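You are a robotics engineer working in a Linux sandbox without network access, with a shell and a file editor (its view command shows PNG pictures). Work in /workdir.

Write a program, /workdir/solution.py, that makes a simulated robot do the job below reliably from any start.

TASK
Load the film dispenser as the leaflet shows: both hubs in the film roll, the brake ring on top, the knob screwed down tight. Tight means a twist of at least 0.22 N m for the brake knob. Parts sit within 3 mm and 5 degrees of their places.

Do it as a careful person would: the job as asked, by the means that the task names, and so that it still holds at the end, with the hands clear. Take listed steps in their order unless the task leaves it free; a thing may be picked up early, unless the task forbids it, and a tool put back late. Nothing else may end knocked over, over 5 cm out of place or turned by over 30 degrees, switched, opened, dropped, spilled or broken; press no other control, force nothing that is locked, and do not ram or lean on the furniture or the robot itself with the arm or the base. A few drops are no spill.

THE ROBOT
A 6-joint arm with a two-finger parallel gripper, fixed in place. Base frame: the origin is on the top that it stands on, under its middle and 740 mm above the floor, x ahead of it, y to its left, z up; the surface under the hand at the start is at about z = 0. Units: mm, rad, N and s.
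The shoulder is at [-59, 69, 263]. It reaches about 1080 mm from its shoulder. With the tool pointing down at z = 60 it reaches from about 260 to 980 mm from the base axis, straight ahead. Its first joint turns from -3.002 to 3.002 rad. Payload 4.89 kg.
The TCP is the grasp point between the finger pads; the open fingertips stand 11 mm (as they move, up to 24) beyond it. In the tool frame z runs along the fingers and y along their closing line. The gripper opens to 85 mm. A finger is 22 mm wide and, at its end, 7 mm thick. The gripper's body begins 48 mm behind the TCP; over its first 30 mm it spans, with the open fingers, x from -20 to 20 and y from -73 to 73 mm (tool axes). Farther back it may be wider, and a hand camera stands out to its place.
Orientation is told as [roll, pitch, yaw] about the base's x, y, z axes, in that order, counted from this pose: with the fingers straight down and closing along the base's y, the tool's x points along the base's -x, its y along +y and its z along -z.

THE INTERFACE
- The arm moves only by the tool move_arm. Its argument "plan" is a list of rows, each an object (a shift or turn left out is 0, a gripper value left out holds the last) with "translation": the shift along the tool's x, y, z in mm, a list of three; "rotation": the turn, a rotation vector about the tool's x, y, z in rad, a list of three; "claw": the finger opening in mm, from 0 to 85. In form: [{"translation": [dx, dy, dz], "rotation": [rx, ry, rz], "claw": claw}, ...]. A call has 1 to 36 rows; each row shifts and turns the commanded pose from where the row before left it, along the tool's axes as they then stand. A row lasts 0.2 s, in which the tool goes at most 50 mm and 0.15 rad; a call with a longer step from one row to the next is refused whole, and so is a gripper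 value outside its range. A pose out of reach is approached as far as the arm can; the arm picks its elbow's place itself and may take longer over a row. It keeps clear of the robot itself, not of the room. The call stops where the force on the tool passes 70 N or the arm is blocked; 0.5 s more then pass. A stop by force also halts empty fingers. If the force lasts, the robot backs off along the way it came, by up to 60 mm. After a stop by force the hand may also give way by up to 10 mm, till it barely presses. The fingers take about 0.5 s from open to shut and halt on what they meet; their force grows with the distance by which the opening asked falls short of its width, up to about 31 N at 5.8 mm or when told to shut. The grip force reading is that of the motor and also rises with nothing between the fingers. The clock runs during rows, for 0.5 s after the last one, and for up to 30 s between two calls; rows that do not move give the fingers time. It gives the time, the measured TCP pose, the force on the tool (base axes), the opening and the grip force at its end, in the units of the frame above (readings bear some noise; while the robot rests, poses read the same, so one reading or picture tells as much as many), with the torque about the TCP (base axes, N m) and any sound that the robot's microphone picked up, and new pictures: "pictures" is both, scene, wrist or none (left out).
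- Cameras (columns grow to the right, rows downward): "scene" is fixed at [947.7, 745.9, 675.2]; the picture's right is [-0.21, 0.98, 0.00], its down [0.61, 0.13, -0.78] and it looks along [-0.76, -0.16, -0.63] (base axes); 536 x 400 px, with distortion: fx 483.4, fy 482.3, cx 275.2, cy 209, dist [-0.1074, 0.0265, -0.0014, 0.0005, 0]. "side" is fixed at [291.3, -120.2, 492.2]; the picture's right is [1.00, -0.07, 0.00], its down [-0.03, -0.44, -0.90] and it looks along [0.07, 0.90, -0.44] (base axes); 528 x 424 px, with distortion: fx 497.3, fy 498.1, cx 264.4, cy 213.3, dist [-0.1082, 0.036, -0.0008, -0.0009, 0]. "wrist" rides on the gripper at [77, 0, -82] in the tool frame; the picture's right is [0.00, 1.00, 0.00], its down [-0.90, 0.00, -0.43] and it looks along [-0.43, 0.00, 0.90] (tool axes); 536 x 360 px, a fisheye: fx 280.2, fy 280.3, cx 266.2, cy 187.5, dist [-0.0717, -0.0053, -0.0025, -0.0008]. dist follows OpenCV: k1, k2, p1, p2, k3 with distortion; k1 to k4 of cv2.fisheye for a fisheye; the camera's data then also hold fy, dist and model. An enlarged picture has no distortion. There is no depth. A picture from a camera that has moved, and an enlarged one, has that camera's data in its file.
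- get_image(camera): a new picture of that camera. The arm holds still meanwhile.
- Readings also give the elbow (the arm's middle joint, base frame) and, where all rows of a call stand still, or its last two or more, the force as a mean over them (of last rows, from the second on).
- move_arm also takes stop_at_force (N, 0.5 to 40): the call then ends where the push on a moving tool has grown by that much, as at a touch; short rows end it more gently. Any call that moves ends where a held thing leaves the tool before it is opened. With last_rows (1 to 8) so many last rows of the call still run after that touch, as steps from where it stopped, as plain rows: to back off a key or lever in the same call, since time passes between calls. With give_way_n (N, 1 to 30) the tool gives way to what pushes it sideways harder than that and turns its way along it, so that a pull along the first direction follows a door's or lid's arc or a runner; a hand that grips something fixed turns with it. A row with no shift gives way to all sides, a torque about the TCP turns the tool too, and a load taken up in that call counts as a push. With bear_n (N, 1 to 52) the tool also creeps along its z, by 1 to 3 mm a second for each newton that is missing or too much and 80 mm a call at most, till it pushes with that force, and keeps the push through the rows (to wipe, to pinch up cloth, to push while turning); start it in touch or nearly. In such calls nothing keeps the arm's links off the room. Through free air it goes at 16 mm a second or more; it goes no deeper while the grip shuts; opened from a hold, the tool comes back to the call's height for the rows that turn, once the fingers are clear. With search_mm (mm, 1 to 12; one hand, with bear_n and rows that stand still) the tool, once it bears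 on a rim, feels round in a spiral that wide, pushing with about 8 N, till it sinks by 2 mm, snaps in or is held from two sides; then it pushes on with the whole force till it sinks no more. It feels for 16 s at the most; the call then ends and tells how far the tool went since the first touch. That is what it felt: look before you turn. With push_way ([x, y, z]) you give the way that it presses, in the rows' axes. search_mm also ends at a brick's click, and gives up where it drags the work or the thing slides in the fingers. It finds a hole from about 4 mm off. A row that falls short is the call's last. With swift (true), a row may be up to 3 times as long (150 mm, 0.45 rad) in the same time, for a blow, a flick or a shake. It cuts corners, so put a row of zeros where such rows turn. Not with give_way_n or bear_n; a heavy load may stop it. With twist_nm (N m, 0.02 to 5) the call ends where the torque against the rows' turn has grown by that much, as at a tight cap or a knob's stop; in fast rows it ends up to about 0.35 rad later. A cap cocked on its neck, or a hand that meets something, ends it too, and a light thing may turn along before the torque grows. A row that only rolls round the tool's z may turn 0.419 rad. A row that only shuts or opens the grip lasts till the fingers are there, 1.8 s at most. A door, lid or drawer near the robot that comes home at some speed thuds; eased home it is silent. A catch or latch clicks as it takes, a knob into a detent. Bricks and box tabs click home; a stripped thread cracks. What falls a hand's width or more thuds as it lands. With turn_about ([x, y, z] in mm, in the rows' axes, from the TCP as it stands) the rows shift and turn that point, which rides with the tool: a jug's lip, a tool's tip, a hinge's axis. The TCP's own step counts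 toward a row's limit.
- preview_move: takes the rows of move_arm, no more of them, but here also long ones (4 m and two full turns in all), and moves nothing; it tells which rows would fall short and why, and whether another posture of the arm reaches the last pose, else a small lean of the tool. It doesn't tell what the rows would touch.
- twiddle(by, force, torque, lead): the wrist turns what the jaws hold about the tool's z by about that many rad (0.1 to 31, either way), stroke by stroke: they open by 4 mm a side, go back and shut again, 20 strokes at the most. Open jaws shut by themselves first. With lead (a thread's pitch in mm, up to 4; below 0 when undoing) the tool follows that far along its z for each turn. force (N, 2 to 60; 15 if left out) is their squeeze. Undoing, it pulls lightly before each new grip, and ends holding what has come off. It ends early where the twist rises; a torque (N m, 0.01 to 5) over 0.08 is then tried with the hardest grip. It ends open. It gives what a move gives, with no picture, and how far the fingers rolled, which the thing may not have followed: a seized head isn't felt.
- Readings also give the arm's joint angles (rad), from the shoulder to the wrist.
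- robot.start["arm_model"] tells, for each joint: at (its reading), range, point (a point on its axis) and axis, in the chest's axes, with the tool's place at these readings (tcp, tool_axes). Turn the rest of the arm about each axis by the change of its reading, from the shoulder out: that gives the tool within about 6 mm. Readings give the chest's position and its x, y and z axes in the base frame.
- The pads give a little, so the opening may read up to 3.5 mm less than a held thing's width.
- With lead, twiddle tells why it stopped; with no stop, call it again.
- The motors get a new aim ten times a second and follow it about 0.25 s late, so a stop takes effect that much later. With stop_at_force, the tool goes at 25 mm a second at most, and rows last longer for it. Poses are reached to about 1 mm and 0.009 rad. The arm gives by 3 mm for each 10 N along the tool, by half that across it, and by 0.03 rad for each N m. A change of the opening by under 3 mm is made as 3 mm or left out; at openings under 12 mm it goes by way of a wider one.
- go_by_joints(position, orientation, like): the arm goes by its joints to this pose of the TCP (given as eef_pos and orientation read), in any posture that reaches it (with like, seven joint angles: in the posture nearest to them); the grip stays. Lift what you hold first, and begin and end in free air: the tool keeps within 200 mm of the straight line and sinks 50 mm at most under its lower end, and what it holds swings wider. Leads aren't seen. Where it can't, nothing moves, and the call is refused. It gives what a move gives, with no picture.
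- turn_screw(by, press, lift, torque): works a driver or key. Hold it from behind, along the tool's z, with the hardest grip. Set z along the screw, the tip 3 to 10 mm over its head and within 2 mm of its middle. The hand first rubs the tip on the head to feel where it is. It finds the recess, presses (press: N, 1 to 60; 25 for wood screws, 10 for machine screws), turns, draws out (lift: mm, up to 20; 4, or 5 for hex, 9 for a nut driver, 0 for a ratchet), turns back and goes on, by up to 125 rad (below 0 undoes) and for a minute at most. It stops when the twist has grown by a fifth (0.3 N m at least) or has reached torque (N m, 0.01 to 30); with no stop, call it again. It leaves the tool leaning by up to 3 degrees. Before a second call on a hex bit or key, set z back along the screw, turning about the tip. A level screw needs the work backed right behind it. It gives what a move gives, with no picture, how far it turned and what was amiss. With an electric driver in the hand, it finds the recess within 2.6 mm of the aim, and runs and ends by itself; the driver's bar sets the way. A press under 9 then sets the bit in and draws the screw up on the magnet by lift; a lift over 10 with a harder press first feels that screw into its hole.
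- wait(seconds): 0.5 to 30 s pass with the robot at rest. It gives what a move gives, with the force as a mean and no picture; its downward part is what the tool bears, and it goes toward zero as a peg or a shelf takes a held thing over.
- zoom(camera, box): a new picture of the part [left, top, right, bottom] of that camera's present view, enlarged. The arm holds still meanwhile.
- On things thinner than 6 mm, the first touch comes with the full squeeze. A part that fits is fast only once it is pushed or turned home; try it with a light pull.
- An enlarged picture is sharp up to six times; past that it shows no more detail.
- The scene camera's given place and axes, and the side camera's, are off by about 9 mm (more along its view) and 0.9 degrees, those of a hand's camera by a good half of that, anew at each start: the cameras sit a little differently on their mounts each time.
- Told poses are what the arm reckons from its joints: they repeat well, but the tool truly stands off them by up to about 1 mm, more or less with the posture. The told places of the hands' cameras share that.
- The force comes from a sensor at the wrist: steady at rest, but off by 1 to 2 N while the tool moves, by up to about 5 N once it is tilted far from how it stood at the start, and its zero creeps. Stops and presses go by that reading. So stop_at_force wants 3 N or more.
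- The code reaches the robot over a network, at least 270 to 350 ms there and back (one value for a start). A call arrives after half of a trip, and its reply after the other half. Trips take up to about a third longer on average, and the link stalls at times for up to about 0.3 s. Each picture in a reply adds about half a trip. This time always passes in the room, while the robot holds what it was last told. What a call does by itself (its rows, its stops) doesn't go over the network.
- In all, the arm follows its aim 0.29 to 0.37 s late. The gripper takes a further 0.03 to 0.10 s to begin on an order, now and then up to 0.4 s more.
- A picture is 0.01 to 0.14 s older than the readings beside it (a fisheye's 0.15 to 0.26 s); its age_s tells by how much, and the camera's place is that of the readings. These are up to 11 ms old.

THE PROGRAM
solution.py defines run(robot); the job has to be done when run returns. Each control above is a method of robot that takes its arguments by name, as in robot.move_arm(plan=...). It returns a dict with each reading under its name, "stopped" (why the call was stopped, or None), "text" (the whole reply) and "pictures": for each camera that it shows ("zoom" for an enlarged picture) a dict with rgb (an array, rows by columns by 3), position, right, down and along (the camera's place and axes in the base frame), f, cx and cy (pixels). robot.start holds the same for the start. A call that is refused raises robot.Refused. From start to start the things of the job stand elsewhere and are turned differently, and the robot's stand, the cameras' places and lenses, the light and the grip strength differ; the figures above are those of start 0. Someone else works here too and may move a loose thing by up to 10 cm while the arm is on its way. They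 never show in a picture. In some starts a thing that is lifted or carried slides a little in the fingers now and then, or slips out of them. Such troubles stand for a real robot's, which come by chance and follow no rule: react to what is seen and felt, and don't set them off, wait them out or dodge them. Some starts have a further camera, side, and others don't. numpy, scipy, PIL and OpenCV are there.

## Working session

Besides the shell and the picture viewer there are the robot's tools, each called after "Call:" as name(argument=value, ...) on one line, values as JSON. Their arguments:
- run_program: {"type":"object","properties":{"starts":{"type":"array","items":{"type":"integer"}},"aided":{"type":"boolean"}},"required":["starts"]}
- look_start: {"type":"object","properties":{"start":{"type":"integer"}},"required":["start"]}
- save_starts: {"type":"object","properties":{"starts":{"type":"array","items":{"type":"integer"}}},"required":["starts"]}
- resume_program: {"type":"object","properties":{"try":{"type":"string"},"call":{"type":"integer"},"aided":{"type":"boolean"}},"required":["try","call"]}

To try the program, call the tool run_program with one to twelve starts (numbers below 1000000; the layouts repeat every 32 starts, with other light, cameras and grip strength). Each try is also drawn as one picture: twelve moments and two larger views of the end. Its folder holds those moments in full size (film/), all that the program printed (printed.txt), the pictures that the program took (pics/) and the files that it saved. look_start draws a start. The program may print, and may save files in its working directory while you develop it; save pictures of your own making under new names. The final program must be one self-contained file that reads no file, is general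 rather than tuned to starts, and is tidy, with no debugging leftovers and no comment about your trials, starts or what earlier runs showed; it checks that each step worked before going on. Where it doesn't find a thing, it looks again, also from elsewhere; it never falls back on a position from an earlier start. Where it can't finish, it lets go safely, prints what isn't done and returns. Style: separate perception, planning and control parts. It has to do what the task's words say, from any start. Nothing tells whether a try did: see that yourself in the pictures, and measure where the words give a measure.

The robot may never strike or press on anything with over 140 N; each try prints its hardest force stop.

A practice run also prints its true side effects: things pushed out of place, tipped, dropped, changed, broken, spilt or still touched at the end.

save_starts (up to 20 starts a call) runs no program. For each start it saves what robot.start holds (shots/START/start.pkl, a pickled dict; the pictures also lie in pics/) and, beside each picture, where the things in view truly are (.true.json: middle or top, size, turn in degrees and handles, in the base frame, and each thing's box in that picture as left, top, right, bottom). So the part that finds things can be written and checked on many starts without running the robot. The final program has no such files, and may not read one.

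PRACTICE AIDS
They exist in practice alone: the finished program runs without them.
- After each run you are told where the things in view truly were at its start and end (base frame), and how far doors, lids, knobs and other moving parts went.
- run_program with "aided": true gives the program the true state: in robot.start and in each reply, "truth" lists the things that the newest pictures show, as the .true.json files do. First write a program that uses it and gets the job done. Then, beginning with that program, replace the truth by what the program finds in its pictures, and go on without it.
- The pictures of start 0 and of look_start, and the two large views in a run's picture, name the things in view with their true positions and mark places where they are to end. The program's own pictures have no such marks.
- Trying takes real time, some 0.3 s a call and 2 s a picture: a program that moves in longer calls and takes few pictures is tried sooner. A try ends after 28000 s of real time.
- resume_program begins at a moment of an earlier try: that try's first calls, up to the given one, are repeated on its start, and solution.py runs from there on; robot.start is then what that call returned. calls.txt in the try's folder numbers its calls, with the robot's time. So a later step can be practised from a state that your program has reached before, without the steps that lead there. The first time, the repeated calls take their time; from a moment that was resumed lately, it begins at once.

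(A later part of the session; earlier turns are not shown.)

```bash
cd /workdir && cat dev/src/06_control*
```

```text
# ======================================================================================
# Control
# ======================================================================================

MOST_ROWS = 36


class Setback(Exception):
    """A step did not go as planned. The job looks again and goes on from what it finds."""


class NotFound(Setback):
    """A whole search has brought nothing."""


class Arm:
    """Moves the arm and the fingers, and keeps the latest readings."""
    GIVE = 0.15                  # mm for each newton across the tool
    SQUEEZE = 13.0               # enough for the full grip, too little for emptied fingers to shut on the spindle

    def __init__(self, robot):
        self.robot = robot
        self.load = None
        self.grip_aim = 0.0      # the opening asked for while there is a load
        self.missed = []         # poses that it did not get to
        self.note(robot.start)

    def note(self, reply):
        """Take in a reply; gives why the call was stopped or fell short, if it did."""
        axes = Rotation.from_euler("xyz", reply["orientation"]).as_matrix() @ tool_axes(0.0, 0.0)
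        self.pose = frame(axes, reply["eef_pos"])
        self.force = np.array(reply["force"])
        self.opening = float(np.clip(reply["grip_width"], 0, WIDEST_OPENING))
        if self.load and (self.opening < self.grip_aim + 2.5 or "left the tool" in (reply["stopped"] or "")):
            part, self.load = self.load.part, None
            raise Setback(f"the {part.name} left the fingers")
        return reply["stopped"] or next((why for key, why in reply.items() if key.startswith("out of reach")), None)

    def blockers(self, subject):
        blockers = [(solid, self.pose) for solid in hand_model(round(self.opening)).solids]
        if self.load and self.load.part is not subject:
            blockers += [(solid, self.pose @ self.load.pose) for solid in self.load.part.solids]
        return blockers

    def rows(self, poses):
        poses = np.concatenate([self.pose[None], poses])
        return [{"translation": step[:3, 3].tolist(), "rotation": rotation_vector(step[:3, :3]).tolist()}
                for step in np.linalg.inv(poses[:-1]) @ poses[1:]]

    def can_follow(self, legs):
        poses = [pose for leg in legs for pose in leg[::-(len(leg) // (MOST_ROWS // len(legs)) + 1)][::-1]]
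        return "fall short" not in self.robot.preview_move(plan=self.rows(poses))["text"]

    def follow(self, poses, **guards):
        """Pass through the poses, one to a row; gives whether a guard or an obstacle stopped it."""
        rows = self.rows(poses)
        return any(self.note(self.robot.move_arm(plan=rows[first:first + MOST_ROWS], pictures="none", **guards))
                   for first in range(0, len(rows), MOST_ROWS))

    def slide(self, goal, step=20.0, **guards):
        """Go straight to the goal, so many millimetres to a row."""
        change = np.r_[(goal - self.pose)[:3, 3], rotation_vector(goal[:3, :3] @ self.pose[:3, :3].T)]
        count = int(max(length(change[:3]) / step, length(change[3:]) / 0.1)) + 1
        return self.follow([nudged(self.pose, change * (row + 1) / count) for row in range(count)], **guards)

    def set_opening(self, opening):
        """Gives whether something stopped the fingers. They shut in small steps, as their tips then push forward."""
        if abs(opening - self.opening) <= 3:
            return False
        openings = [opening] if opening > self.opening else np.arange(opening, self.opening - 3, 3.2)[::-1]
        guards = {"stop_at_force": 20} if opening < self.opening else {}
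        plan = [{"claw": float(claw)} for claw in openings]
        return bool(self.note(self.robot.move_arm(plan=plan, pictures="none", **guards)))

    def grip(self, width):
        """Shut the fingers on something that wide; gives whether they hold it."""
        self.grip_aim = width - self.SQUEEZE
        return not self.set_opening(self.grip_aim) and abs(self.opening - width) < 5

    def let_go(self):
        self.load = None
        self.set_opening(min(self.opening + 18, WIDEST_OPENING))

    def twiddle(self, angle, torque):
        """Turn what is between the fingers down its thread; gives whether the twist rose to the torque."""
        stop = self.note(self.robot.twiddle(by=angle, force=15, torque=torque, lead=THREAD_PITCH))
        if stop and "rose to the torque" not in stop:
            raise Setback(f"the turning ended early: {stop}")
        return bool(stop)

    def pause(self, seconds):
        self.note(self.robot.wait(seconds=seconds))


# ======================================================================================
# The job
# ======================================================================================

ATTEMPTS = 36                # for one part, counting each turning over and each new grip
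SEARCHES = 3                 # for one part, if they bring nothing
SEAT_TOLERANCE = 3.0
AIMED_TWIST = 1.3 * TIGHT_TWIST
# (where the dispenser is to be in the tool frame, lean, wrist roll)
CALIBRATION_LOOKS = (((-25, 0, 240), 0.0, 1.8), ((10, 60, 190), 0.3, 0.6),
                     ((-30, -70, 250), -0.3, -0.6), ((0, 0, 180), 0.0, -1.8))


class Job:
    def __init__(self, robot):
        self.robot = robot
        self.arm = Arm(robot)
        self.room = Room()
        self.eyes = Eyes(robot, self.arm, self.room)
        self.planner = Planner(Kinematics(robot.start), self.room, self.arm)
        self.taken_at = None         # where the fingers closed on the part that they hold
        self.release_tilt = None     # how it is to be set down, if not on the spindle
        self.free_force = None       # the force reading while it touches nothing else
        self.knob_tight = False

    def persist(self, step, *arguments):
        """Repeat the step until it says that it is done; gives whether it got there."""
        searches = 0
        for _ in range(ATTEMPTS):
            try:
                if step(*arguments):
                    return True
            except (Setback, self.robot.Refused) as trouble:
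                print(f"Setback: {trouble}.")
                searches += isinstance(trouble, NotFound)
            if searches == SEARCHES:
                break
        return False

    # ---- moving about

    def is_high(self, tool):
        return self.planner.lowest(tool) > HOVER - 10

    def travel(self, *goals):
        """Go to the first of the goals that has a clear route; the way down is looked at first, and felt for."""
        for goal in goals:
            legs = next(filter(self.arm.can_follow, self.planner.routes(goal)), None)
            if legs is not None:
                break
            self.arm.missed.append(goal)
        else:
            raise Setback("there is no clear way to the next pose")
        low = not self.is_high(goal)
        brisk = [pose for leg in (legs[:-1] if low else legs) for pose in [*leg[2:-1:3], leg[-1], leg[-1]]]
        stopped = bool(brisk) and self.arm.follow(brisk)
        if low and not stopped:
            for thing in self.eyes.gone():
                self.locate(thing)
                raise Setback(f"the {thing.name} was not where it had been seen")
            stopped = self.arm.follow(self.planner.sweep(self.arm.pose, goal), stop_at_force=8)
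        if stopped or apart(self.arm.pose, goal) > 12:
            self.arm.missed.append(goal)
            raise Setback("the arm did not get to its pose")

    def rise(self):
        if self.planner.lowest(self.arm.pose) < HOVER:
            self.arm.slide(self.planner.kinematics.within_reach(self.planner.at_least(self.arm.pose, HOVER), 0.05))

    def look_at(self, target, aim, lean=0.0, roll=None):
        if not self.arm.load and self.is_high(self.arm.pose):
            self.arm.set_opening(WIDEST_OPENING)
        self.travel(*self.planner.viewpoints(target, aim, lean, roll))

    # ---- finding things

    def places_to_search(self, thing, last):
        """(target, wrist roll) for each further look: where it was, the plate, the fixed cameras' hints, all over."""
        if last is not None:
            yield point_of(last, thing.middle), None
        for roll in (-1.5, 1.5):
            if self.room.stack in self.room.places:
                yield point_of(self.room.places[self.room.stack], (0, 40, PLATE_TOP)), roll
            for camera in self.eyes.fixed:
                for spot in self.eyes.spots(thing, camera)[:2]:
                    yield spot, roll
            for x in (-350, 0, 350):
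                yield point_of(self.room.leaflet, (x, -250 + 70 * roll, 0)), roll

    def sight(self, thing, *hints):
        """Note the thing's pose and give it if it is seen from here. A faint sighting has to hold from close by too."""
        found = self.eyes.scan(thing, *hints)
        if LIKELY < found.merit < FAIR:
            target = point_of(found.pose, thing.middle)
            self.look_at(target, (-40, 0, 200))
            found = self.eyes.examine(thing, target, 20)
        if found.merit <= LIKELY:
            return None
        self.room.note(thing, found.pose)
        return found.pose

    def locate(self, thing):
        """Note the thing's pose and give it, looking from here first and then from elsewhere."""
        last = self.room.places.pop(thing, None)
        with suppress(Setback):
            if (pose := self.sight(thing)) is not None:
                return pose
        for target, roll in self.places_to_search(thing, last):
            with suppress(Setback):
                self.look_at(target, (-70, 0, 250), roll=roll)
                if (pose := self.sight(thing, target)) is not None:
                    return pose
        raise NotFound(f"the {thing.name} is nowhere to be seen")

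    def find_leaflet(self):
        """Place the leaflet, the one obstacle that the hand cannot simply pass over; if need be, look all round."""
        found = max(find_leaflet(self.eyes.wide(camera)) for camera in self.eyes.fixed)
        below = np.multiply(self.robot.start["eef_pos"], (1, 1, 0))
        for roll in (2.4, 0.8, -0.8, -2.4):
            if found.merit > SURE:
                break
            self.look_at(below, (0, 0, 400), roll=roll)
            found = max(found, find_leaflet(self.eyes.wide()))
        if found.merit < LIKELY:
            raise NotFound("the leaflet is nowhere to be seen")
        self.room.leaflet = found.pose
        return True

    def calibrate(self):
        """Find the dispenser and see it from several sides, which shows how the wrist camera truly sits."""
        stack = self.room.stack
        if stack not in self.room.places:
            self.locate(stack)
        looks = []
        for aim, lean, roll in CALIBRATION_LOOKS:
            before = self.room.places[stack]
            self.look_at(point_of(before, (0, 25, 60)), aim, lean, roll)
            pose = self.eyes.confirm(stack, before, 30)
            if pose is None:
                pose = self.locate(stack)
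            self.room.note(stack, pose)
            if length(self.room.spindle - before[:3, 3]) > 35:
                looks.clear()
            looks.append((self.arm.pose, pose))
        pose = self.eyes.calibrate(looks) if len(looks) == len(CALIBRATION_LOOKS) else None
        if pose is None:
            raise Setback("the looks at the dispenser do not agree")
        self.room.note(stack, pose)
        return True

    def survey(self):
        """See where everything is before the hand goes down among it."""
        self.look_at(point_of(self.room.leaflet, (0, -80, 0)), (-20, 0, 420))
        found = find_leaflet(self.eyes.wide())
        if found.merit > SURE:
            self.room.leaflet = found.pose
        for part in PARTS:
            found = self.eyes.scan(part)
            if found.merit > FAIR:
                self.room.note(part, found.pose)
        for part in PARTS:
            if part not in self.room.places:
                self.locate(part)
        return True

    def check_place(self, thing, tolerance):
        """See again just where the thing is, which has to be near where it was thought to be."""
        before = self.room.places[thing]
        pose = self.eyes.confirm(thing, before, 1.7 * tolerance)
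        if pose is None and (found := self.eyes.examine(thing, point_of(before, thing.middle), 20)).merit > LIKELY:
            pose = found.pose
        if pose is None:
            self.locate(thing)
        else:
            self.room.note(thing, pose)
        axis = np.outer((0, thing.points[:, 2].max()), UP)
        if pose is None or length(apply(pose, axis) - apply(before, axis)).max() > tolerance:
            raise Setback(f"the {thing.name} was not where it had been seen")

    def inspect_spindle(self, part):
        """Note the part's pose if it is on the spindle."""
        self.look_at(self.room.spindle + (part.seat + part.middle[2]) * UP, (-10, 0, max(140, 230 - part.seat)), -0.3)
        self.room.places[part] = frame(origin=self.room.spindle + part.seat * UP)
        try:
            self.check_place(self.room.stack, 12)
        finally:
            del self.room.places[part]
        pose = self.eyes.on_spindle(part)
        if pose is not None:
            self.room.note(part, pose)

    # ---- handling a part

    def draw_clear(self, part):
        """Draw a hemmed-in part into the open under the fingertips, if that can be done."""
        self.arm.set_opening(0)
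        stroke = next((stroke for stroke in self.planner.drags(part) if self.can_reach(stroke[0])), None)
        if stroke is None:
            return
        start, end = stroke
        above = shifted(start, 6 * UP)
        self.travel(backed_off(above))
        self.check_place(part, 4)
        if not self.arm.slide(above, 5, stop_at_force=4):
            self.arm.slide(shifted(start, -14 * UP), 1, stop_at_force=4)
            self.arm.slide(shifted(self.arm.pose, -1.0 * UP))
            self.arm.slide(shifted(self.arm.pose, (end - start)[:3, 3]), 4, stop_at_force=8)
            self.arm.slide(shifted(self.arm.pose, 8 * UP))
        self.arm.slide(backed_off(self.arm.pose), 10)
        self.arm.let_go()      # in case the part clings to the shut tips
        self.arm.missed.append(start)

    def can_reach(self, tool):
        """Whether there is a route to the pose, by way of its standoff, that the robot agrees to."""
        routes = islice(self.planner.routes(backed_off(tool)), 3)
        return any(self.arm.can_follow([*legs, tool[None]]) for legs in routes)

    def pick_up(self, part):
        """Close the fingers on the part, looking at it twice on the way."""
        pick = next((pick for pick in self.planner.picks(part) if self.can_reach(pick.tool)), None)
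        if pick is None:
            if self.is_high(self.arm.pose):
                self.draw_clear(part)
                self.locate(part)
            else:
                self.rise()
            raise Setback(f"the fingers could not get round the {part.name}")
        planned_for = self.room.places[part]
        self.arm.set_opening(pick.opening)
        self.travel(backed_off(pick.tool))
        self.check_place(part, 12)
        tool = realigned(pick.tool, planned_for, self.room.places[part])
        if self.arm.slide(backed_off(tool), stop_at_force=6) or self.arm.slide(tool, 5, stop_at_force=6):
            if apart(self.arm.pose, tool) > 3:
                self.arm.missed.append(tool)
                self.arm.slide(backed_off(tool))
                raise Setback(f"the hand did not get down to the {part.name}")
        self.check_place(part, 4)
        self.free_force = self.arm.force
        pose = upright(part, self.room.places.pop(part), -self.arm.pose[:3, 2])
        if not self.arm.grip(pick.width):
            self.arm.missed.append(tool)
            self.arm.set_opening(pick.opening)
            self.arm.slide(backed_off(tool))
            raise Setback(f"the fingers did not close on the {part.name} as they should")
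        self.arm.load = Load(part, np.linalg.inv(self.arm.pose) @ pose)
        self.taken_at, self.release_tilt = tool, pick.release_tilt

    def held_pose(self):
        return self.arm.pose @ self.arm.load.pose

    def present_grip(self):
        """The tool's pose in the frame of the held part, whose turn about its own axis is left out."""
        grip = np.linalg.inv(self.arm.load.pose)
        return frame(turn("z", -yaw_of(grip))) @ grip

    def set_down(self, part):
        """Rest the held part on a free spot of the bench, or else where it was taken."""
        grips = self.present_grip()[None]
        tools = cheapest(*self.planner.setting_down(part, grips, self.release_tilt or 0.0, self.arm.opening))
        if not len(tools):
            self.arm.missed.append(self.taken_at)
        self.travel(*(shifted(tool, LIFT * UP) for tool in (*tools, self.taken_at)))
        self.arm.slide(shifted(self.arm.pose, -(LIFT + 4) * UP), 2.5, stop_at_force=4)
        self.room.note(part, self.held_pose())
        self.arm.let_go()
        self.arm.slide(backed_off(self.arm.pose))
        self.arm.pause(1.0)

    def with_foot_at(self, height):
        """The tool pose that has the held part upright on the spindle's axis."""
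        return realigned(self.arm.pose, self.held_pose(), frame(origin=self.room.spindle + height * UP))

    def foot_height(self):
        return self.held_pose()[2, 3] - self.room.spindle[2]

    def thread(self, part):
        """Bring the held part over the spindle and feel it onto the tip."""
        seated = cheapest(*self.planner.threading(part, self.present_grip()[None]))
        if not len(seated):
            self.release_tilt = 0.0
            raise Setback(f"the {part.name} cannot go on the spindle as it is held")
        self.travel(*self.planner.hover(part, seated))
        self.check_place(self.room.stack, 12)
        self.arm.slide(self.with_foot_at(HOVER))
        load = self.eyes.in_hand(self.arm.load)
        if load is None:
            self.arm.pause(0.5)
            self.release_tilt = 0.0
            raise Setback(f"it is not clear how the {part.name} sits in the fingers")
        self.arm.load = load
        if tilt_of(self.held_pose()) > 0.12:
            raise Setback(f"the {part.name} has turned in the fingers")
        self.arm.slide(self.with_foot_at(SPINDLE_TOP + 8), 5)
        self.free_force = self.arm.force
        self.arm.slide(self.with_foot_at(SPINDLE_TOP + 3), 2, stop_at_force=4)
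        for force in (4, 10):
            self.arm.slide(self.with_foot_at(SPINDLE_TOP - 12), 2, stop_at_force=force)
            if self.is_threaded(self.held_pose()):
                return
        self.arm.missed.append(self.with_foot_at(part.seat))
        self.rise()
        raise Setback(f"the {part.name} met the tip of the spindle")

    def heed_spindle(self):
        """Where the spindle pushes the held part sideways, correct the part's place in the fingers."""
        push = (self.arm.force - self.free_force) * (1, 1, 0)
        if length(push) > 2:
            held = frame(self.held_pose()[:3, :3], self.room.spindle + self.foot_height() * UP - Arm.GIVE * push)
            self.arm.load.pose = np.linalg.inv(self.arm.pose) @ held

    def push_home(self, part):
        """Take the held part down the spindle to its seat, pushing harder where it sticks."""
        forces, sticks = (6, 15, 30), 0
        while sticks < len(forces) and self.foot_height() > part.seat + 2:
            left = self.foot_height() - part.seat
            height, step = (max(left - 35, 6), 5) if left > 8 else (-4, 2)
            self.heed_spindle()
            self.arm.slide(self.with_foot_at(part.seat + height), step, stop_at_force=forces[sticks])
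            sticks = sticks + 1 if self.foot_height() - part.seat > left - 1.5 else 0
        self.arm.let_go()

    def screw_down(self):
        """Turn the knob, which rests on its thread, until the twist rises."""
        self.knob_tight = False
        self.arm.slide(self.with_foot_at(self.foot_height()), stop_at_force=6)
        if apart(self.present_grip(), TURNING_GRIP) > 5:
            self.arm.let_go()
            raise Setback("the brake knob needs a new grip for turning")
        self.arm.load = None
        for angle in (2, 6, 12, 12, 12, 12):
            tight = self.arm.twiddle(angle, AIMED_TWIST)
            if self.arm.opening < 2 * KNOB.waist[0]:
                self.arm.set_opening(WIDEST_OPENING)
                raise Setback("the brake knob is no longer between the fingers")
            if tight:
                self.knob_tight = True
                return

    def load(self, part):
        """One round of work on the part; gives whether it was found finished."""
        if self.room.stack not in self.room.places:
            self.locate(self.room.stack)
        if not self.arm.load:
            if part not in self.room.places:
                self.rise()
                self.inspect_spindle(part)
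            if part not in self.room.places:
                self.locate(part)
            if self.is_seated(part) and (part is not KNOB or self.knob_tight):
                self.room.count_loaded(part)
                return True
            self.pick_up(part)
        if not self.is_threaded(self.held_pose()):
            self.arm.slide(self.planner.at_least(self.arm.pose, LIFT), 15)
            if self.release_tilt is not None:
                self.set_down(part)
                self.locate(part)
                return False
            self.thread(part)
        if part is KNOB:
            self.screw_down()
        else:
            self.push_home(part)
        return False

    def is_threaded(self, pose):
        x, y, z = pose[:3, 3] - self.room.spindle
        return np.hypot(x, y) < 3 and z < SPINDLE_TOP - 5 and tilt_of(pose) < 0.08

    def is_seated(self, part):
        pose = upright(part, self.room.places[part])
        return self.is_threaded(pose) and abs(pose[2, 3] - self.room.spindle[2] - part.seat) < SEAT_TOLERANCE

    def withdraw(self):
        """Leave the hand empty and above everything."""
        if self.arm.load:
            self.rise()
            self.set_down(self.arm.load.part)
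        self.rise()
        return True

    def work(self):
        if all(self.persist(step) for step in (self.find_leaflet, self.calibrate, self.survey)):
            for part in PARTS:
                if not self.persist(self.load, part):
                    break
        self.persist(self.withdraw)
        left = [part.name for part in PARTS[self.room.loaded:]]
        print("Not done: " + ", ".join(left) + "." if left else "The dispenser is loaded and its knob is tight.")


def run(robot):
    Job(robot).work()
```

```bash
cd /workdir && cat dev/src/02_models* dev/src/03_fit*
```

```text
# ======================================================================================
# Models: each thing's frame has its origin under its axis, the right way up
# ======================================================================================

SPINDLE_TOP = 161.0
PLATE_TOP = 14.0
PERCH = (0, 40, 125)         # where a fallen part can catch between the roll and the handle
THREAD_PITCH = 1.25
TIGHT_TWIST = 0.22


@dataclass(eq=False)
class Thing:
    name: str
    colours: tuple
    solids: list                 # what bounds it in a picture
    lines: list                  # crisp edges on its faces
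    blocks: list                 # what the hand keeps clear of
    rests: tuple = (0.0,)        # tilts at which it can lie
    period: float = 0.0          # the turn about its axis after which it looks the same; 0 if round
    seat: float = 0.0            # height of its foot in the loaded dispenser
    waist: tuple = ()            # (radius, bottom, top) of the band that it is held by for loading
    girth: tuple = ()            # the same for its widest band, used to turn it over
    releases: tuple = (0.0,)     # tilts at which it can be set down while it is turned upright, the best first
    reversible: bool = False     # both ends are alike
    points: np.ndarray = field(init=False)
    middle: np.ndarray = field(init=False)
    size: float = field(init=False)
    skins: list = field(init=False)

    def __post_init__(self):
        self.points = np.vstack([solid.points for solid in self.solids])
        self.middle = np.average([solid.points.mean(axis=0) for solid in self.solids], axis=0,
                                 weights=[solid.volume for solid in self.solids])
        self.size = float(length(self.points - self.middle).max())
        self.skins = [block.skin(min(12, 1.5 * block.rounding)) for block in self.blocks]

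    def resting(self, axes, spot, floor=0.0):
        """Its pose when it lies with these axes on the floor, its middle over the spot."""
        x, y = spot[:2] - (axes @ self.middle)[:2]
        return frame(axes, (x, y, floor - (self.points @ axes[2]).min()))


def plate_outline(z, inset=0.0):
    corners = [(35, 85, 20), (-35, 85, 20), (-25, -20, 30), (25, -20, 30)]
    return np.vstack([(radius - inset) * heading(np.pi / 2 * (i + np.linspace(0, 1, 6))) + (x, y, z)
                      for i, (x, y, radius) in enumerate(corners)])


def knob_lobes(pair):
    """Two opposite lobes of the knob."""
    angles = pair * np.pi / 3 + np.add.outer([0, np.pi], [-0.41, -0.11, 0, 0.11, 0.41]).ravel()
    radii = np.tile([19.1, 20.75, 21, 20.75, 19.1], 2)[:, None]
    return Convex(np.vstack([heading(angles) * np.minimum(radii, most) + z * UP
                             for most, z in ((19, 7), (21, 9.8), (21, 22), (18, 25))]))


DISPENSER = Thing(
    "film dispenser", ("blue",),
    solids=[Convex(np.vstack([plate_outline(2), plate_outline(13), plate_outline(PLATE_TOP, 1)])),
            lathe((4, PLATE_TOP), (4, 158.5), (3, SPINDLE_TOP)),
            lathe((10.5, 28), (13.9, 33), (15, 81), (13.9, 125), (10.8, 130), y=84)],
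    lines=[loop(circle(3, SPINDLE_TOP)), loop([(-35, 43, 14.2), (35, 43, 14.2), (35, 57, 14.2), (-35, 57, 14.2)])],
    blocks=[Block((-55, -50, 0), (55, 105, PLATE_TOP - 3), 20),      # the fingertips may come right down to the plate
            cylinder(4, 0, SPINDLE_TOP), cylinder(15, 0, 130, y=84)],
    period=2 * np.pi)
BLACK_HUB = Thing(
    "black hub", ("black",),
    solids=[lathe((28, 0), (28, 10)), lathe((18.7, 10), (18.7, 27), (16, 32))],
    lines=[loop(circle(4.5, 32)), loop(circle(6.5, 0))],
    blocks=[cylinder(28, 0, 10), cylinder(18.7, 10, 32)],
    rests=(0.0, 2.07, np.pi), seat=14, waist=(18.7, 10, 27), girth=(28, 0, 10), releases=(0.3, 0.6, 1.8, 2.07))
ROLL = Thing(
    "film roll", ("film", "black"),
    solids=[lathe((22, 0), (27.9, 1), (27.9, 99), (22, 100))],
    lines=[loop(circle(radius, z)) for radius in (20.2, 22) for z in (0, 100)],
    blocks=[cylinder(28, 0, 100)],
    rests=(0.0, np.pi / 2), seat=24, waist=(28, 75, 100), girth=(28, 30, 70), reversible=True)
ORANGE_HUB = Thing(
    "orange hub", ("orange",),
    solids=[lathe((16, 0), (18.7, 5), (18.7, 22)), lathe((25, 22), (25, 33), (24, 34))],
    lines=[loop(circle(4.5, 34)), loop(circle(6.5, 0))],
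    blocks=[cylinder(18.7, 0, 22), cylinder(25, 22, 34)],
    rests=(0.0, 1.22, np.pi), seat=102, waist=(25, 22, 33), girth=(25, 22, 33), releases=(0.0, 1.22, 1.57, 1.85))
RING = Thing(
    "brake ring", ("green",),
    solids=[lathe((18, 0), (18, 10))],
    lines=[loop(circle(5.5, 10)), loop(circle(5.5, 0))],
    blocks=[cylinder(18, 0, 10)],
    rests=(0.0, np.pi / 2), seat=136, waist=(18, 0, 10), girth=(18, 0, 10), releases=(0.0, 0.3, 0.6),
    reversible=True)
KNOB = Thing(
    "brake knob", ("red",),
    solids=[lathe((10, 0), (10, 7)), lathe((18.9, 7), (18.9, 22), (18, 25)), *map(knob_lobes, range(3))],
    lines=[loop(circle(4.3, 25)), loop(circle(18, 25)), loop(circle(5.4, 0)), loop(circle(10, 0))],
    blocks=[cylinder(10, 0, 7), cylinder(21, 7, 25)],
    rests=(0.0, 0.7, np.pi / 2, 2.9, np.pi), period=np.pi / 3, seat=146, waist=(21, 3, 22), girth=(21, 10, 22),
    releases=(0.0, np.pi / 2, 1.75))

PARTS = (BLACK_HUB, ROLL, ORANGE_HUB, RING, KNOB)     # in the leaflet's order


@lru_cache(maxsize=None)
def dispenser_with(count):
    """The dispenser with its first few parts on their seats, as one thing."""
    parts = PARTS[:count]
    return Thing(
        DISPENSER.name, DISPENSER.colours,
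        solids=DISPENSER.solids + [Convex(solid.points + part.seat * UP) for part in parts for solid in part.solids],
        lines=DISPENSER.lines + [line + part.seat * UP for part in parts for line in part.lines],
        blocks=DISPENSER.blocks + [block.raised(part.seat) for part in parts for block in part.blocks],
        period=DISPENSER.period)


# The leaflet's frame has its origin at the middle of its foot; it leans back towards +y and the wall.
LEAFLET_FACE = frame(turn("x", np.pi / 3))
LEAFLET_CARD = Block((-210, 0, -4), (210, 305, 0))
LEAFLET_PROP = Block((-210, 60, 0), (210, 195, 100))
LEAFLET_PRINT = {
    "green": [(-151, 78), (-115, 129)],
    "red": [(-49, 76), (-14, 129), (42, 117), (155, 48)],
    "orange": [(186, 262), (143, 230)],
    "blue": [(-171, 162), (-125, 182), (-116, 256), (28, 30), (87, 57), (126, 100), (181, 100), (127, 27), (186, 27)],
    "black": [(-50, 202), (-15, 261), (-136, 217), (70, 100)],
    "white": [(72, 289), (145, 289), (-180, 99), (-78, 99), (-180, 217), (85, 19), (-118, 156), (18, 100), (16, 217)]}
WALL = Block((-2000, 195, 0), (2000, 2000, 2000))
BENCH = Block((-680, -580, -50), (680, 195, 200))     # where things are sought, in the leaflet's frame

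STAND = (Block((-128, -213, 0), (150, 140, 100)), cylinder(80, 100, 345, x=60), cylinder(36, 100, 1200, x=-90, y=-172))

PAD_HALF_WIDTH = 11.0
PAD_LENGTH = 37.5
WIDEST_OPENING = 85.0
WRIST_CAMERA = (77, 0, -82)


def fingertip(opening):
    """How far the fingertips stand beyond the TCP."""
    return float(np.interp(opening, (0, 37, 50, 60, 85), (24, 23, 21.2, 19, 11)))


@dataclass
class Load:
    """A part in the fingers, with its pose in the tool frame."""
    part: Thing
    pose: np.ndarray


@dataclass
class Hand:
    """The hand in the tool frame, with its solids for hiding and its skin (less the fingers) for clearances."""
    blocks: list
    solids: list
    skin: np.ndarray
    tips: np.ndarray


@lru_cache(maxsize=None)
def hand_model(opening):
    half, tip = opening / 2, fingertip(opening)

    def both_sides(reach, inner, outer, back, front):
        return [Block((-reach, inner, back), (reach, outer, front)),
                Block((-reach, -outer, back), (reach, -inner, front))]

    fingers = (both_sides(PAD_HALF_WIDTH, half, half + 7, tip - PAD_LENGTH, tip)
               + both_sides(PAD_HALF_WIDTH, half, half + 13, tip - PAD_LENGTH, tip - 7))
    body = (both_sides(15, half + 1, half + 31, tip - 58, tip - 37)
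            + both_sides(19.5, max(half - 14, 8), max(half + 31, 62), -95, tip - 52)
            + [Block((-19.5, -38, -103), (19.5, 38, -48)), cylinder(37.5, -153, -103), cylinder(42, -242, -153),
               Block((-54, -20, -121), (-30, 20, -84)),
               Block((37, -6, -130), (66, 6, -111)), Block((65, -12, -116), (99, 12, -84))])
    return Hand(fingers + body, [Convex(block.corners()) for block in fingers + body[:5]],
                np.vstack([block.skin(25) for block in body]), np.vstack([block.corners() for block in fingers]))

# ======================================================================================
# Perception
# ======================================================================================

# Bounds on log(red / green), log(blue / green) and log(brightness), each counted from the bench's own.
COLOURS = {
    "black": ((-0.25, -0.35, -9), (0.35, 0.2, -0.75)),
    "white": ((-0.12, -0.12, -0.7), (0.12, 0.12, 9)),
    "film": ((-0.17, -0.08, -1.2), (-0.04, 0.025, 0.3)),
    "orange": ((0.33, -9, -1.5), (1.3, -0.27, 9)),
    "green": ((-9, -9, -2), (-0.22, -0.15, 9)),
    "red": ((0.33, -0.22, -2.5), (9, 0.2, 9)),
    "blue": ((-9, 0.16, -2), (0.0, 9, 9))}


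def bench_tone(tones):
    """The commonest of the pale tones, with the brighter ones counting for more."""
    bounds = np.array([(-0.26, 0.34), (-0.42, 0.28)])
    counts, _ = np.histogramdd(tones[:, :2], 40, bounds, weights=np.exp(tones[:, 2]))
    peak = np.add(ndimage.maximum_position(ndimage.gaussian_filter(counts, 1.5)), 0.5) / counts.shape
    greys = tones[length(tones[:, :2] - bounds[:, 0] - peak * np.ptp(bounds, axis=1)) < 0.08]
    if len(greys) < 100:
        return np.array([0.0, 0.0, 5.0])
    return np.median(greys[greys[:, 2] > np.percentile(greys[:, 2], 90) - 0.6], axis=0)


class View:
    """A picture with its lens, the camera's pose, and the (solid, pose) pairs that may block the sight."""

    def __init__(self, picture, mount_error=None):
        self.rgb = picture["rgb"]
        self.shape = np.array(self.rgb.shape[1::-1])
        self.lens = np.array([[picture["f"], 0, picture["cx"]],
                              [0, picture.get("fy", picture["f"]), picture["cy"]], [0, 0, 1.0]])
        self.distortion = np.array(picture.get("dist", np.zeros(5)), float)
        self.fisheye = picture.get("model") == "fisheye"
        axes = np.column_stack([picture["right"], picture["down"], picture["along"]])
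        self.told = frame(Rotation.from_matrix(axes).as_matrix(), picture["position"])
        self.pose = self.told if mount_error is None else self.told @ mount_error
        self.blockers = []
        self._gradients = {}

    @property
    def eye(self):
        return self.pose[:3, 3]

    def project(self, points):
        """Pixels of the points; those far outside the lens's field land far outside the picture."""
        local = apply(np.linalg.inv(self.pose), np.reshape(points, (-1, 3)))
        ahead = unit(local)[:, 2] > (0.7 if self.distortion.any() and not self.fisheye else 0.25)
        flat = local[:, :2] / np.where(ahead, local[:, 2], np.inf)[:, None]
        square = (flat ** 2).sum(axis=1, keepdims=True)
        if self.fisheye:
            angle = np.arctan(np.sqrt(square))
            flat = unit(flat) * angle * np.polyval([*self.distortion[::-1], 1], angle ** 2)
        else:
            k1, k2, p1, p2, k3 = self.distortion
            flat = flat * (np.polyval([k3, k2, k1, 1], square) + 2 * flat @ [[p2], [p1]]) + square * [p2, p1]
        return np.where(ahead[:, None], flat * self.lens.diagonal()[:2] + self.lens[:2, 2], -1e4)

    def rays(self, pixels):
        undistort = cv2.fisheye.undistortPoints if self.fisheye else cv2.undistortPoints
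        flat = undistort(np.array(pixels, float).reshape(-1, 1, 2), self.lens, self.distortion)[:, 0]
        return unit(np.column_stack([flat, np.ones(len(flat))])) @ self.pose[:3, :3].T

    def at_height(self, pixels, z):
        """Where the pixels' sight lines come down to that height."""
        rays = self.rays(pixels)
        return self.eye + rays * (z - self.eye[2]) / np.minimum(rays[:, 2:], -1e-3)

    def holds(self, pixels, border=0):
        return ((pixels >= border) & (pixels <= self.shape - 1 - border)).all(axis=-1)

    def scale(self, point):
        """Pixels to a millimetre at that point."""
        sight = point - self.eye
        return self.lens[0, 0] / (length(sight) if self.fisheye else max(sight @ self.pose[:3, 2], length(sight) / 4))

    def sees(self, points, border=0):
        return self.holds(self.project(points), border) & ~self.blocked(points)

    def blocked(self, points):
        hidden = np.zeros(len(points), bool)
        for solid, pose in self.blockers:
            back = np.linalg.inv(pose)
            hidden |= solid.crosses(point_of(back, self.eye), apply(back, points))
        return hidden

    @cached_property
    def tones(self):
        red, green, blue = np.log(cv2.GaussianBlur(self.rgb.astype(np.float32), (0, 0), 1.0) + 5).transpose(2, 0, 1)
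        tones = np.dstack([red - green, blue - green, np.max([red, green, blue], axis=0)])
        return tones - bench_tone(tones[::2, ::2].reshape(-1, 3))

    def shows(self, colour):
        """One where the picture has that colour, else zero."""
        low, high = COLOURS[colour]
        return ((self.tones > low) & (self.tones < high)).all(axis=2).astype(np.float32)

    def gradients(self, shrink=1):
        """Colour gradients (along columns, along rows) in units of the picture's grain."""
        if shrink not in self._gradients:
            image = np.log(self.rgb.astype(np.float32) + 25)
            image = cv2.resize(image, None, fx=1 / shrink, fy=1 / shrink, interpolation=cv2.INTER_AREA)
            image = cv2.GaussianBlur(image, (0, 0), 1.0 if shrink == 1 else 0.5)
            image = 2 * image - image.mean(axis=2, keepdims=True)      # hue counts more than shade
            across, down = cv2.Scharr(image, -1, 1, 0) / 32, cv2.Scharr(image, -1, 0, 1) / 32
            grain = float(np.median(length(across))) + 0.001
            self._gradients[shrink] = across / grain, down / grain
        return self._gradients[shrink]


def sample(image, pixels):
    """The image at an (m x n x 2) array of pixels; zero outside."""
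    return cv2.remap(image, pixels.astype(np.float32), None, cv2.INTER_LINEAR)


def outline(thing, pose, view, spacing):
    """Visible points of the thing's outline and lines, so many pixels apart: (in its frame, pixels, normals)."""
    eye = point_of(np.linalg.inv(pose), view.eye)
    rims = np.vstack([solid.rim(eye) for solid in thing.solids])
    edges = np.vstack([rims] + thing.lines)
    per_radian = view.scale(point_of(pose, thing.middle)) * length(thing.middle - eye)
    ends = np.cumsum(length(unit(edges[:, 1] - eye) - unit(edges[:, 0] - eye))) * per_radian
    along = np.interp(np.arange(0, ends[-1], spacing), np.r_[0, ends], np.arange(len(ends) + 1))
    index = np.minimum(along.astype(int), len(ends) - 1)
    way = edges[index, 1] - edges[index, 0]
    points = edges[index, 0] + way * (along - index)[:, None]
    # The rim of a part of one colour does not stand out against the part itself.
    beyond = np.where((index < len(rims)) & (thing in PARTS), np.inf, 0.0)
    bare = ~np.any([solid.crosses(eye, points, beyond) for solid in thing.solids], axis=0)
    points, way = points[bare], way[bare]
    pixels = view.project(apply(pose, points))
    tangents = unit(view.project(apply(pose, points + 0.1 * unit(way))) - pixels)
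    seen = np.flatnonzero(view.sees(apply(pose, points), 3))
    seen = seen[np.unique(pixels[seen] // spacing, axis=0, return_index=True)[1]]      # edges that coincide count once
    return points[seen], pixels[seen], tangents[seen, ::-1] * [1, -1]


def edge_offsets(view, pixels, normals, reach):
    """For each outline pixel: the way along its normal to the likeliest edge, and whether there is one."""
    steps = np.arange(-np.ceil(reach) - 1, np.ceil(reach) + 2)
    tangents = normals[:, ::-1] * [1, -1]
    spots = pixels[:, None] + steps[:, None] * normals[:, None]
    across, down = (np.mean([sample(gradient, spots + side * tangents[:, None]) for side in (-3, 0, 3)], axis=0)
                    for gradient in view.gradients())
    strength, askew = (length(across * way[:, None, :1] + down * way[:, None, 1:]) for way in (normals, tangents))
    before, here, after = strength[:, :-2], strength[:, 1:-1], strength[:, 2:]
    peaks = (here >= before) & (here > after) & (here > 1.8) & (here > 2.5 * askew[:, 1:-1])
    merit = peaks * np.sqrt(here) * np.exp(-(steps[1:-1] / reach) ** 2)
    best = np.arange(len(pixels)), merit.argmax(axis=1)
    bend = np.minimum(before[best] - 2 * here[best] + after[best], -1e-6)
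    return steps[1:-1][best[1]] + np.clip(0.5 * (before[best] - after[best]) / bend, -1, 1), peaks[best]


def support(thing, pose, view):
    """The share of the thing's visible outline that has an edge right on it."""
    points, pixels, normals = outline(thing, pose, view, 3)
    if len(points) < 50:
        return 0.0
    offsets, found = edge_offsets(view, pixels, normals, 3.0)
    return float(np.mean(found & (np.abs(offsets) < 1.5)))


def refine(thing, guess, view, slack, reaches=(4.0, 2.5, 1.5, 1.0, 0.6, 0.6)):
    """Draw the outline onto the picture's edges. slack: how far each of the six freedoms may be off."""
    change = np.zeros(6)
    slack = np.asarray(slack, float)
    probes = np.diag([0.01] * 3 + [1e-4] * 3)
    for reach in reaches:
        pose = nudged(guess, change)
        points, pixels, normals = outline(thing, pose, view, 3)
        if len(points) < 30:
            break
        reach = float(np.clip(reach * view.scale(point_of(pose, thing.middle)), 2.5, 40))
        offsets, found = edge_offsets(view, pixels, normals, reach)
        slopes = np.column_stack([((view.project(apply(nudged(guess, change + probe), points)) - pixels)
                                   * normals).sum(axis=1) / probe.sum() for probe in probes])
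        step = np.zeros(6)
        for width in reach * np.array([0.6, 0.4, 0.25, 0.2]):
            weights = 0.3 * found / (1 + ((offsets - slopes @ step) / width) ** 2) ** 2
            step = np.linalg.solve(slopes.T @ (weights[:, None] * slopes) + np.diag(slack ** -2),
                                   slopes.T @ (weights * offsets) - change / slack ** 2)
        change = change + step
    return nudged(guess, change)


class OutlineSearch:
    """Slides outlines over a coarse copy of a picture to where edges run the same way."""
    SHRINK, WAYS = 3, 12

    def __init__(self, view, reach):
        self.view = view
        self.reach = int(np.clip(reach / self.SHRINK, 2, 70))
        across, down = view.gradients(self.SHRINK)
        self.maps = []
        for x, y, _ in heading(np.arange(self.WAYS) * np.pi / self.WAYS):
            strength = np.maximum(length(across * x + down * y) - 1.5 * length(down * x - across * y), 0)
            near = cv2.dilate((strength / (strength + 6)).astype(np.float32), np.ones((3, 3)))
            self.maps.append(np.pad(cv2.GaussianBlur(near, (0, 0), 1.0), (self.reach, self.reach + 1)))

    def slide(self, thing, pose):
        """(merit, pose) after the best level shift."""
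        _, pixels, normals = outline(thing, pose, self.view, 9)
        if len(pixels) < 20:
            return 0.0, pose
        ways = np.round(bearing(normals) / np.pi * self.WAYS).astype(int) % self.WAYS
        side = 2 * self.reach + 1
        merit = sum(self.maps[way][row:row + side, column:column + side]
                    for way, (column, row) in zip(ways, (pixels / self.SHRINK).astype(int))) / (len(pixels) + 10)
        shift = (np.array(np.unravel_index(merit.argmax(), merit.shape))[::-1] - self.reach) * self.SHRINK
        middle = point_of(pose, thing.middle)
        moved = self.view.at_height(self.view.project(middle) + shift, middle[2])[0]
        return float(merit.max()), shifted(pose, moved - middle)


def colour_share(thing, pose, view):
    """The share of the thing's visible bulk that has its colour."""
    body = max(thing.solids[:2], key=lambda solid: solid.volume).points
    middle = body.mean(axis=0)
    points = apply(pose, np.vstack([middle + share * (body - middle) for share in (0.4, 0.8)]))
    pixels = view.project(points)[view.sees(points)]
    return float(sample(view.shows(thing.colours[0]), pixels[None]).mean()) if len(pixels) else 0.0


def share_in_sight(thing, pose, view):
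    return float(view.sees(apply(pose, thing.points)).mean())


@dataclass
class Match:
    pose: np.ndarray
    merit: float

    def __lt__(self, other):
        return self.merit < other.merit


def match(thing, guess, view, slack):
    """The refined pose, with a merit from 0 to 1 for how well the picture's edges bear it out."""
    pose = refine(thing, guess, view, slack)
    at_its_height = np.exp(-((pose[2, 3] - guess[2, 3]) / (9 * slack[2])) ** 2)
    return Match(pose, support(thing, pose, view) * at_its_height)


def matches(thing, guesses, search, slack):
    """The matches that come of the most promising guesses."""
    slid = sorted((search.slide(thing, guess) for guess in guesses), key=lambda found: -found[0])
    return [match(thing, search.slide(thing, pose)[1], search.view, slack) for _, pose in slid[:6]]


def discounted(thing, found, view):
    """The match, with less merit if the thing's colour is lacking or most of it would be hidden."""
    colour, sight = colour_share(thing, found.pose, view), share_in_sight(thing, found.pose, view)
    return Match(found.pose, found.merit * min(1.0, 0.6 + 4 * colour) * min(1.0, 0.4 + sight))


def attitudes(thing, tilts):
    """The axes that tell apart how the thing looks at these tilts."""
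    yaws = all_round(max(16, round(2 * np.pi * thing.size / 9)))      # its ends move 9 mm at most from one to the next
    for tilt in tilts:
        lying = 0 < tilt < np.pi
        spins = np.arange(0, thing.period - 0.01, np.pi / 6 if lying else np.pi / 12) if thing.period else [0.0]
        for yaw, spin in product(yaws if lying else [0.0], spins):
            yield turn("z", yaw) @ turn("y", tilt) @ turn("z", spin)


SURE, FAIR, LIKELY, POOR = 0.8, 0.7, 0.6, 0.4              # merits of a match
STANDING = (10, 10, 1.0, 0.003, 0.003, 0.3)                # slacks: flat on a surface of known height,
LYING = (10, 10, 1.5, 0.04, 0.04, 0.3)                     # on its side,
ANYHOW = (10, 10, 10, 0.3, 0.3, 0.3)                       # or propped against something


def recognise(thing, view, spot, reach, floors, standing=STANDING):
    """The best match for the thing within reach of the spot, however it lies on one of the floors."""
    search = OutlineSearch(view, reach * view.scale(spot))
    trials = [((0.0,), standing, 0.0)]
    if thing in PARTS:
        trials += [(thing.rests[1:], LYING, LIKELY),
                   (np.arange(0.35, np.pi / 2 if thing.reversible else np.pi, 0.4), ANYHOW, FAIR)]
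    best = Match(frame(origin=spot), 0.0)
    for tilts, slack, least in trials:
        guesses = [thing.resting(axes, spot, floor) for axes in attitudes(thing, tilts) for floor in floors]
        found = max(discounted(thing, found, view) for found in matches(thing, guesses, search, slack))
        if found.merit > max(best.merit + 0.08, least):
            best = found
        if best.merit > SURE:
            break
    return best


PLAN_STEP = 6.0
PLAN_GRID = np.dstack(np.meshgrid(np.arange(-500, 1250, PLAN_STEP), np.arange(-1150, 1150, PLAN_STEP), [0.0]))


def from_above(view, image, height):
    """The image laid out on the plan grid, as if all that it shows were at that height."""
    return sample(image, view.project(PLAN_GRID + height * UP).reshape(PLAN_GRID.shape[:2] + (2,)))


def colour_spots(thing, view):
    """Places where a patch of the thing's colour and size stands out, the likeliest first."""
    spots, merits = [], []
    radius = min(thing.size, 60.0 if thing not in PARTS else 28.0) / PLAN_STEP
    heights = max(thing.solids[0].points[:, 2].mean(), PLATE_TOP + 2), thing.points[:, 2].max()
    for colour, height in zip(thing.colours, heights):
        plan = from_above(view, view.shows(colour), height)
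        merit = cv2.GaussianBlur(plan, (0, 0), 0.6 * radius) - cv2.GaussianBlur(plan, (0, 0), 2.2 * radius)
        peaks = (merit > 0.1) & (merit == ndimage.maximum_filter(merit, int(3 * radius)))
        bench_around = cv2.GaussianBlur(from_above(view, view.shows("white"), height), (0, 0), 2.2 * radius)
        spots.append(PLAN_GRID[peaks] + height * UP)
        merits.append(merit[peaks] * (0.1 + bench_around[peaks] ** 2))
    spots = np.vstack(spots)[np.argsort(-np.concatenate(merits))]
    return spots[~view.blocked(spots)]


def find_leaflet(view):
    """The pose at which the leaflet's coloured prints fall on patches of their colours."""
    prints = []
    for colour, places in LEAFLET_PRINT.items():
        image = view.shows(colour)
        for point in apply(LEAFLET_FACE, [(u, v, 0) for u, v in places]):
            near = cv2.dilate(from_above(view, image, point[2]), np.ones((3, 3)))
            prints.append((point, cv2.GaussianBlur(near, (0, 0), 1.0)))
    best = Match(frame(), 0.0)
    for axes in turn("z", all_round(180)):
        merit = sum(np.roll(plan, -np.round((axes @ point)[1::-1] / PLAN_STEP).astype(int), axis=(0, 1))
                    for point, plan in prints) / len(prints)
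        if merit.max() > best.merit:
            best = Match(frame(axes, PLAN_GRID.reshape(-1, 3)[merit.argmax()]), float(merit.max()))
    return best
```

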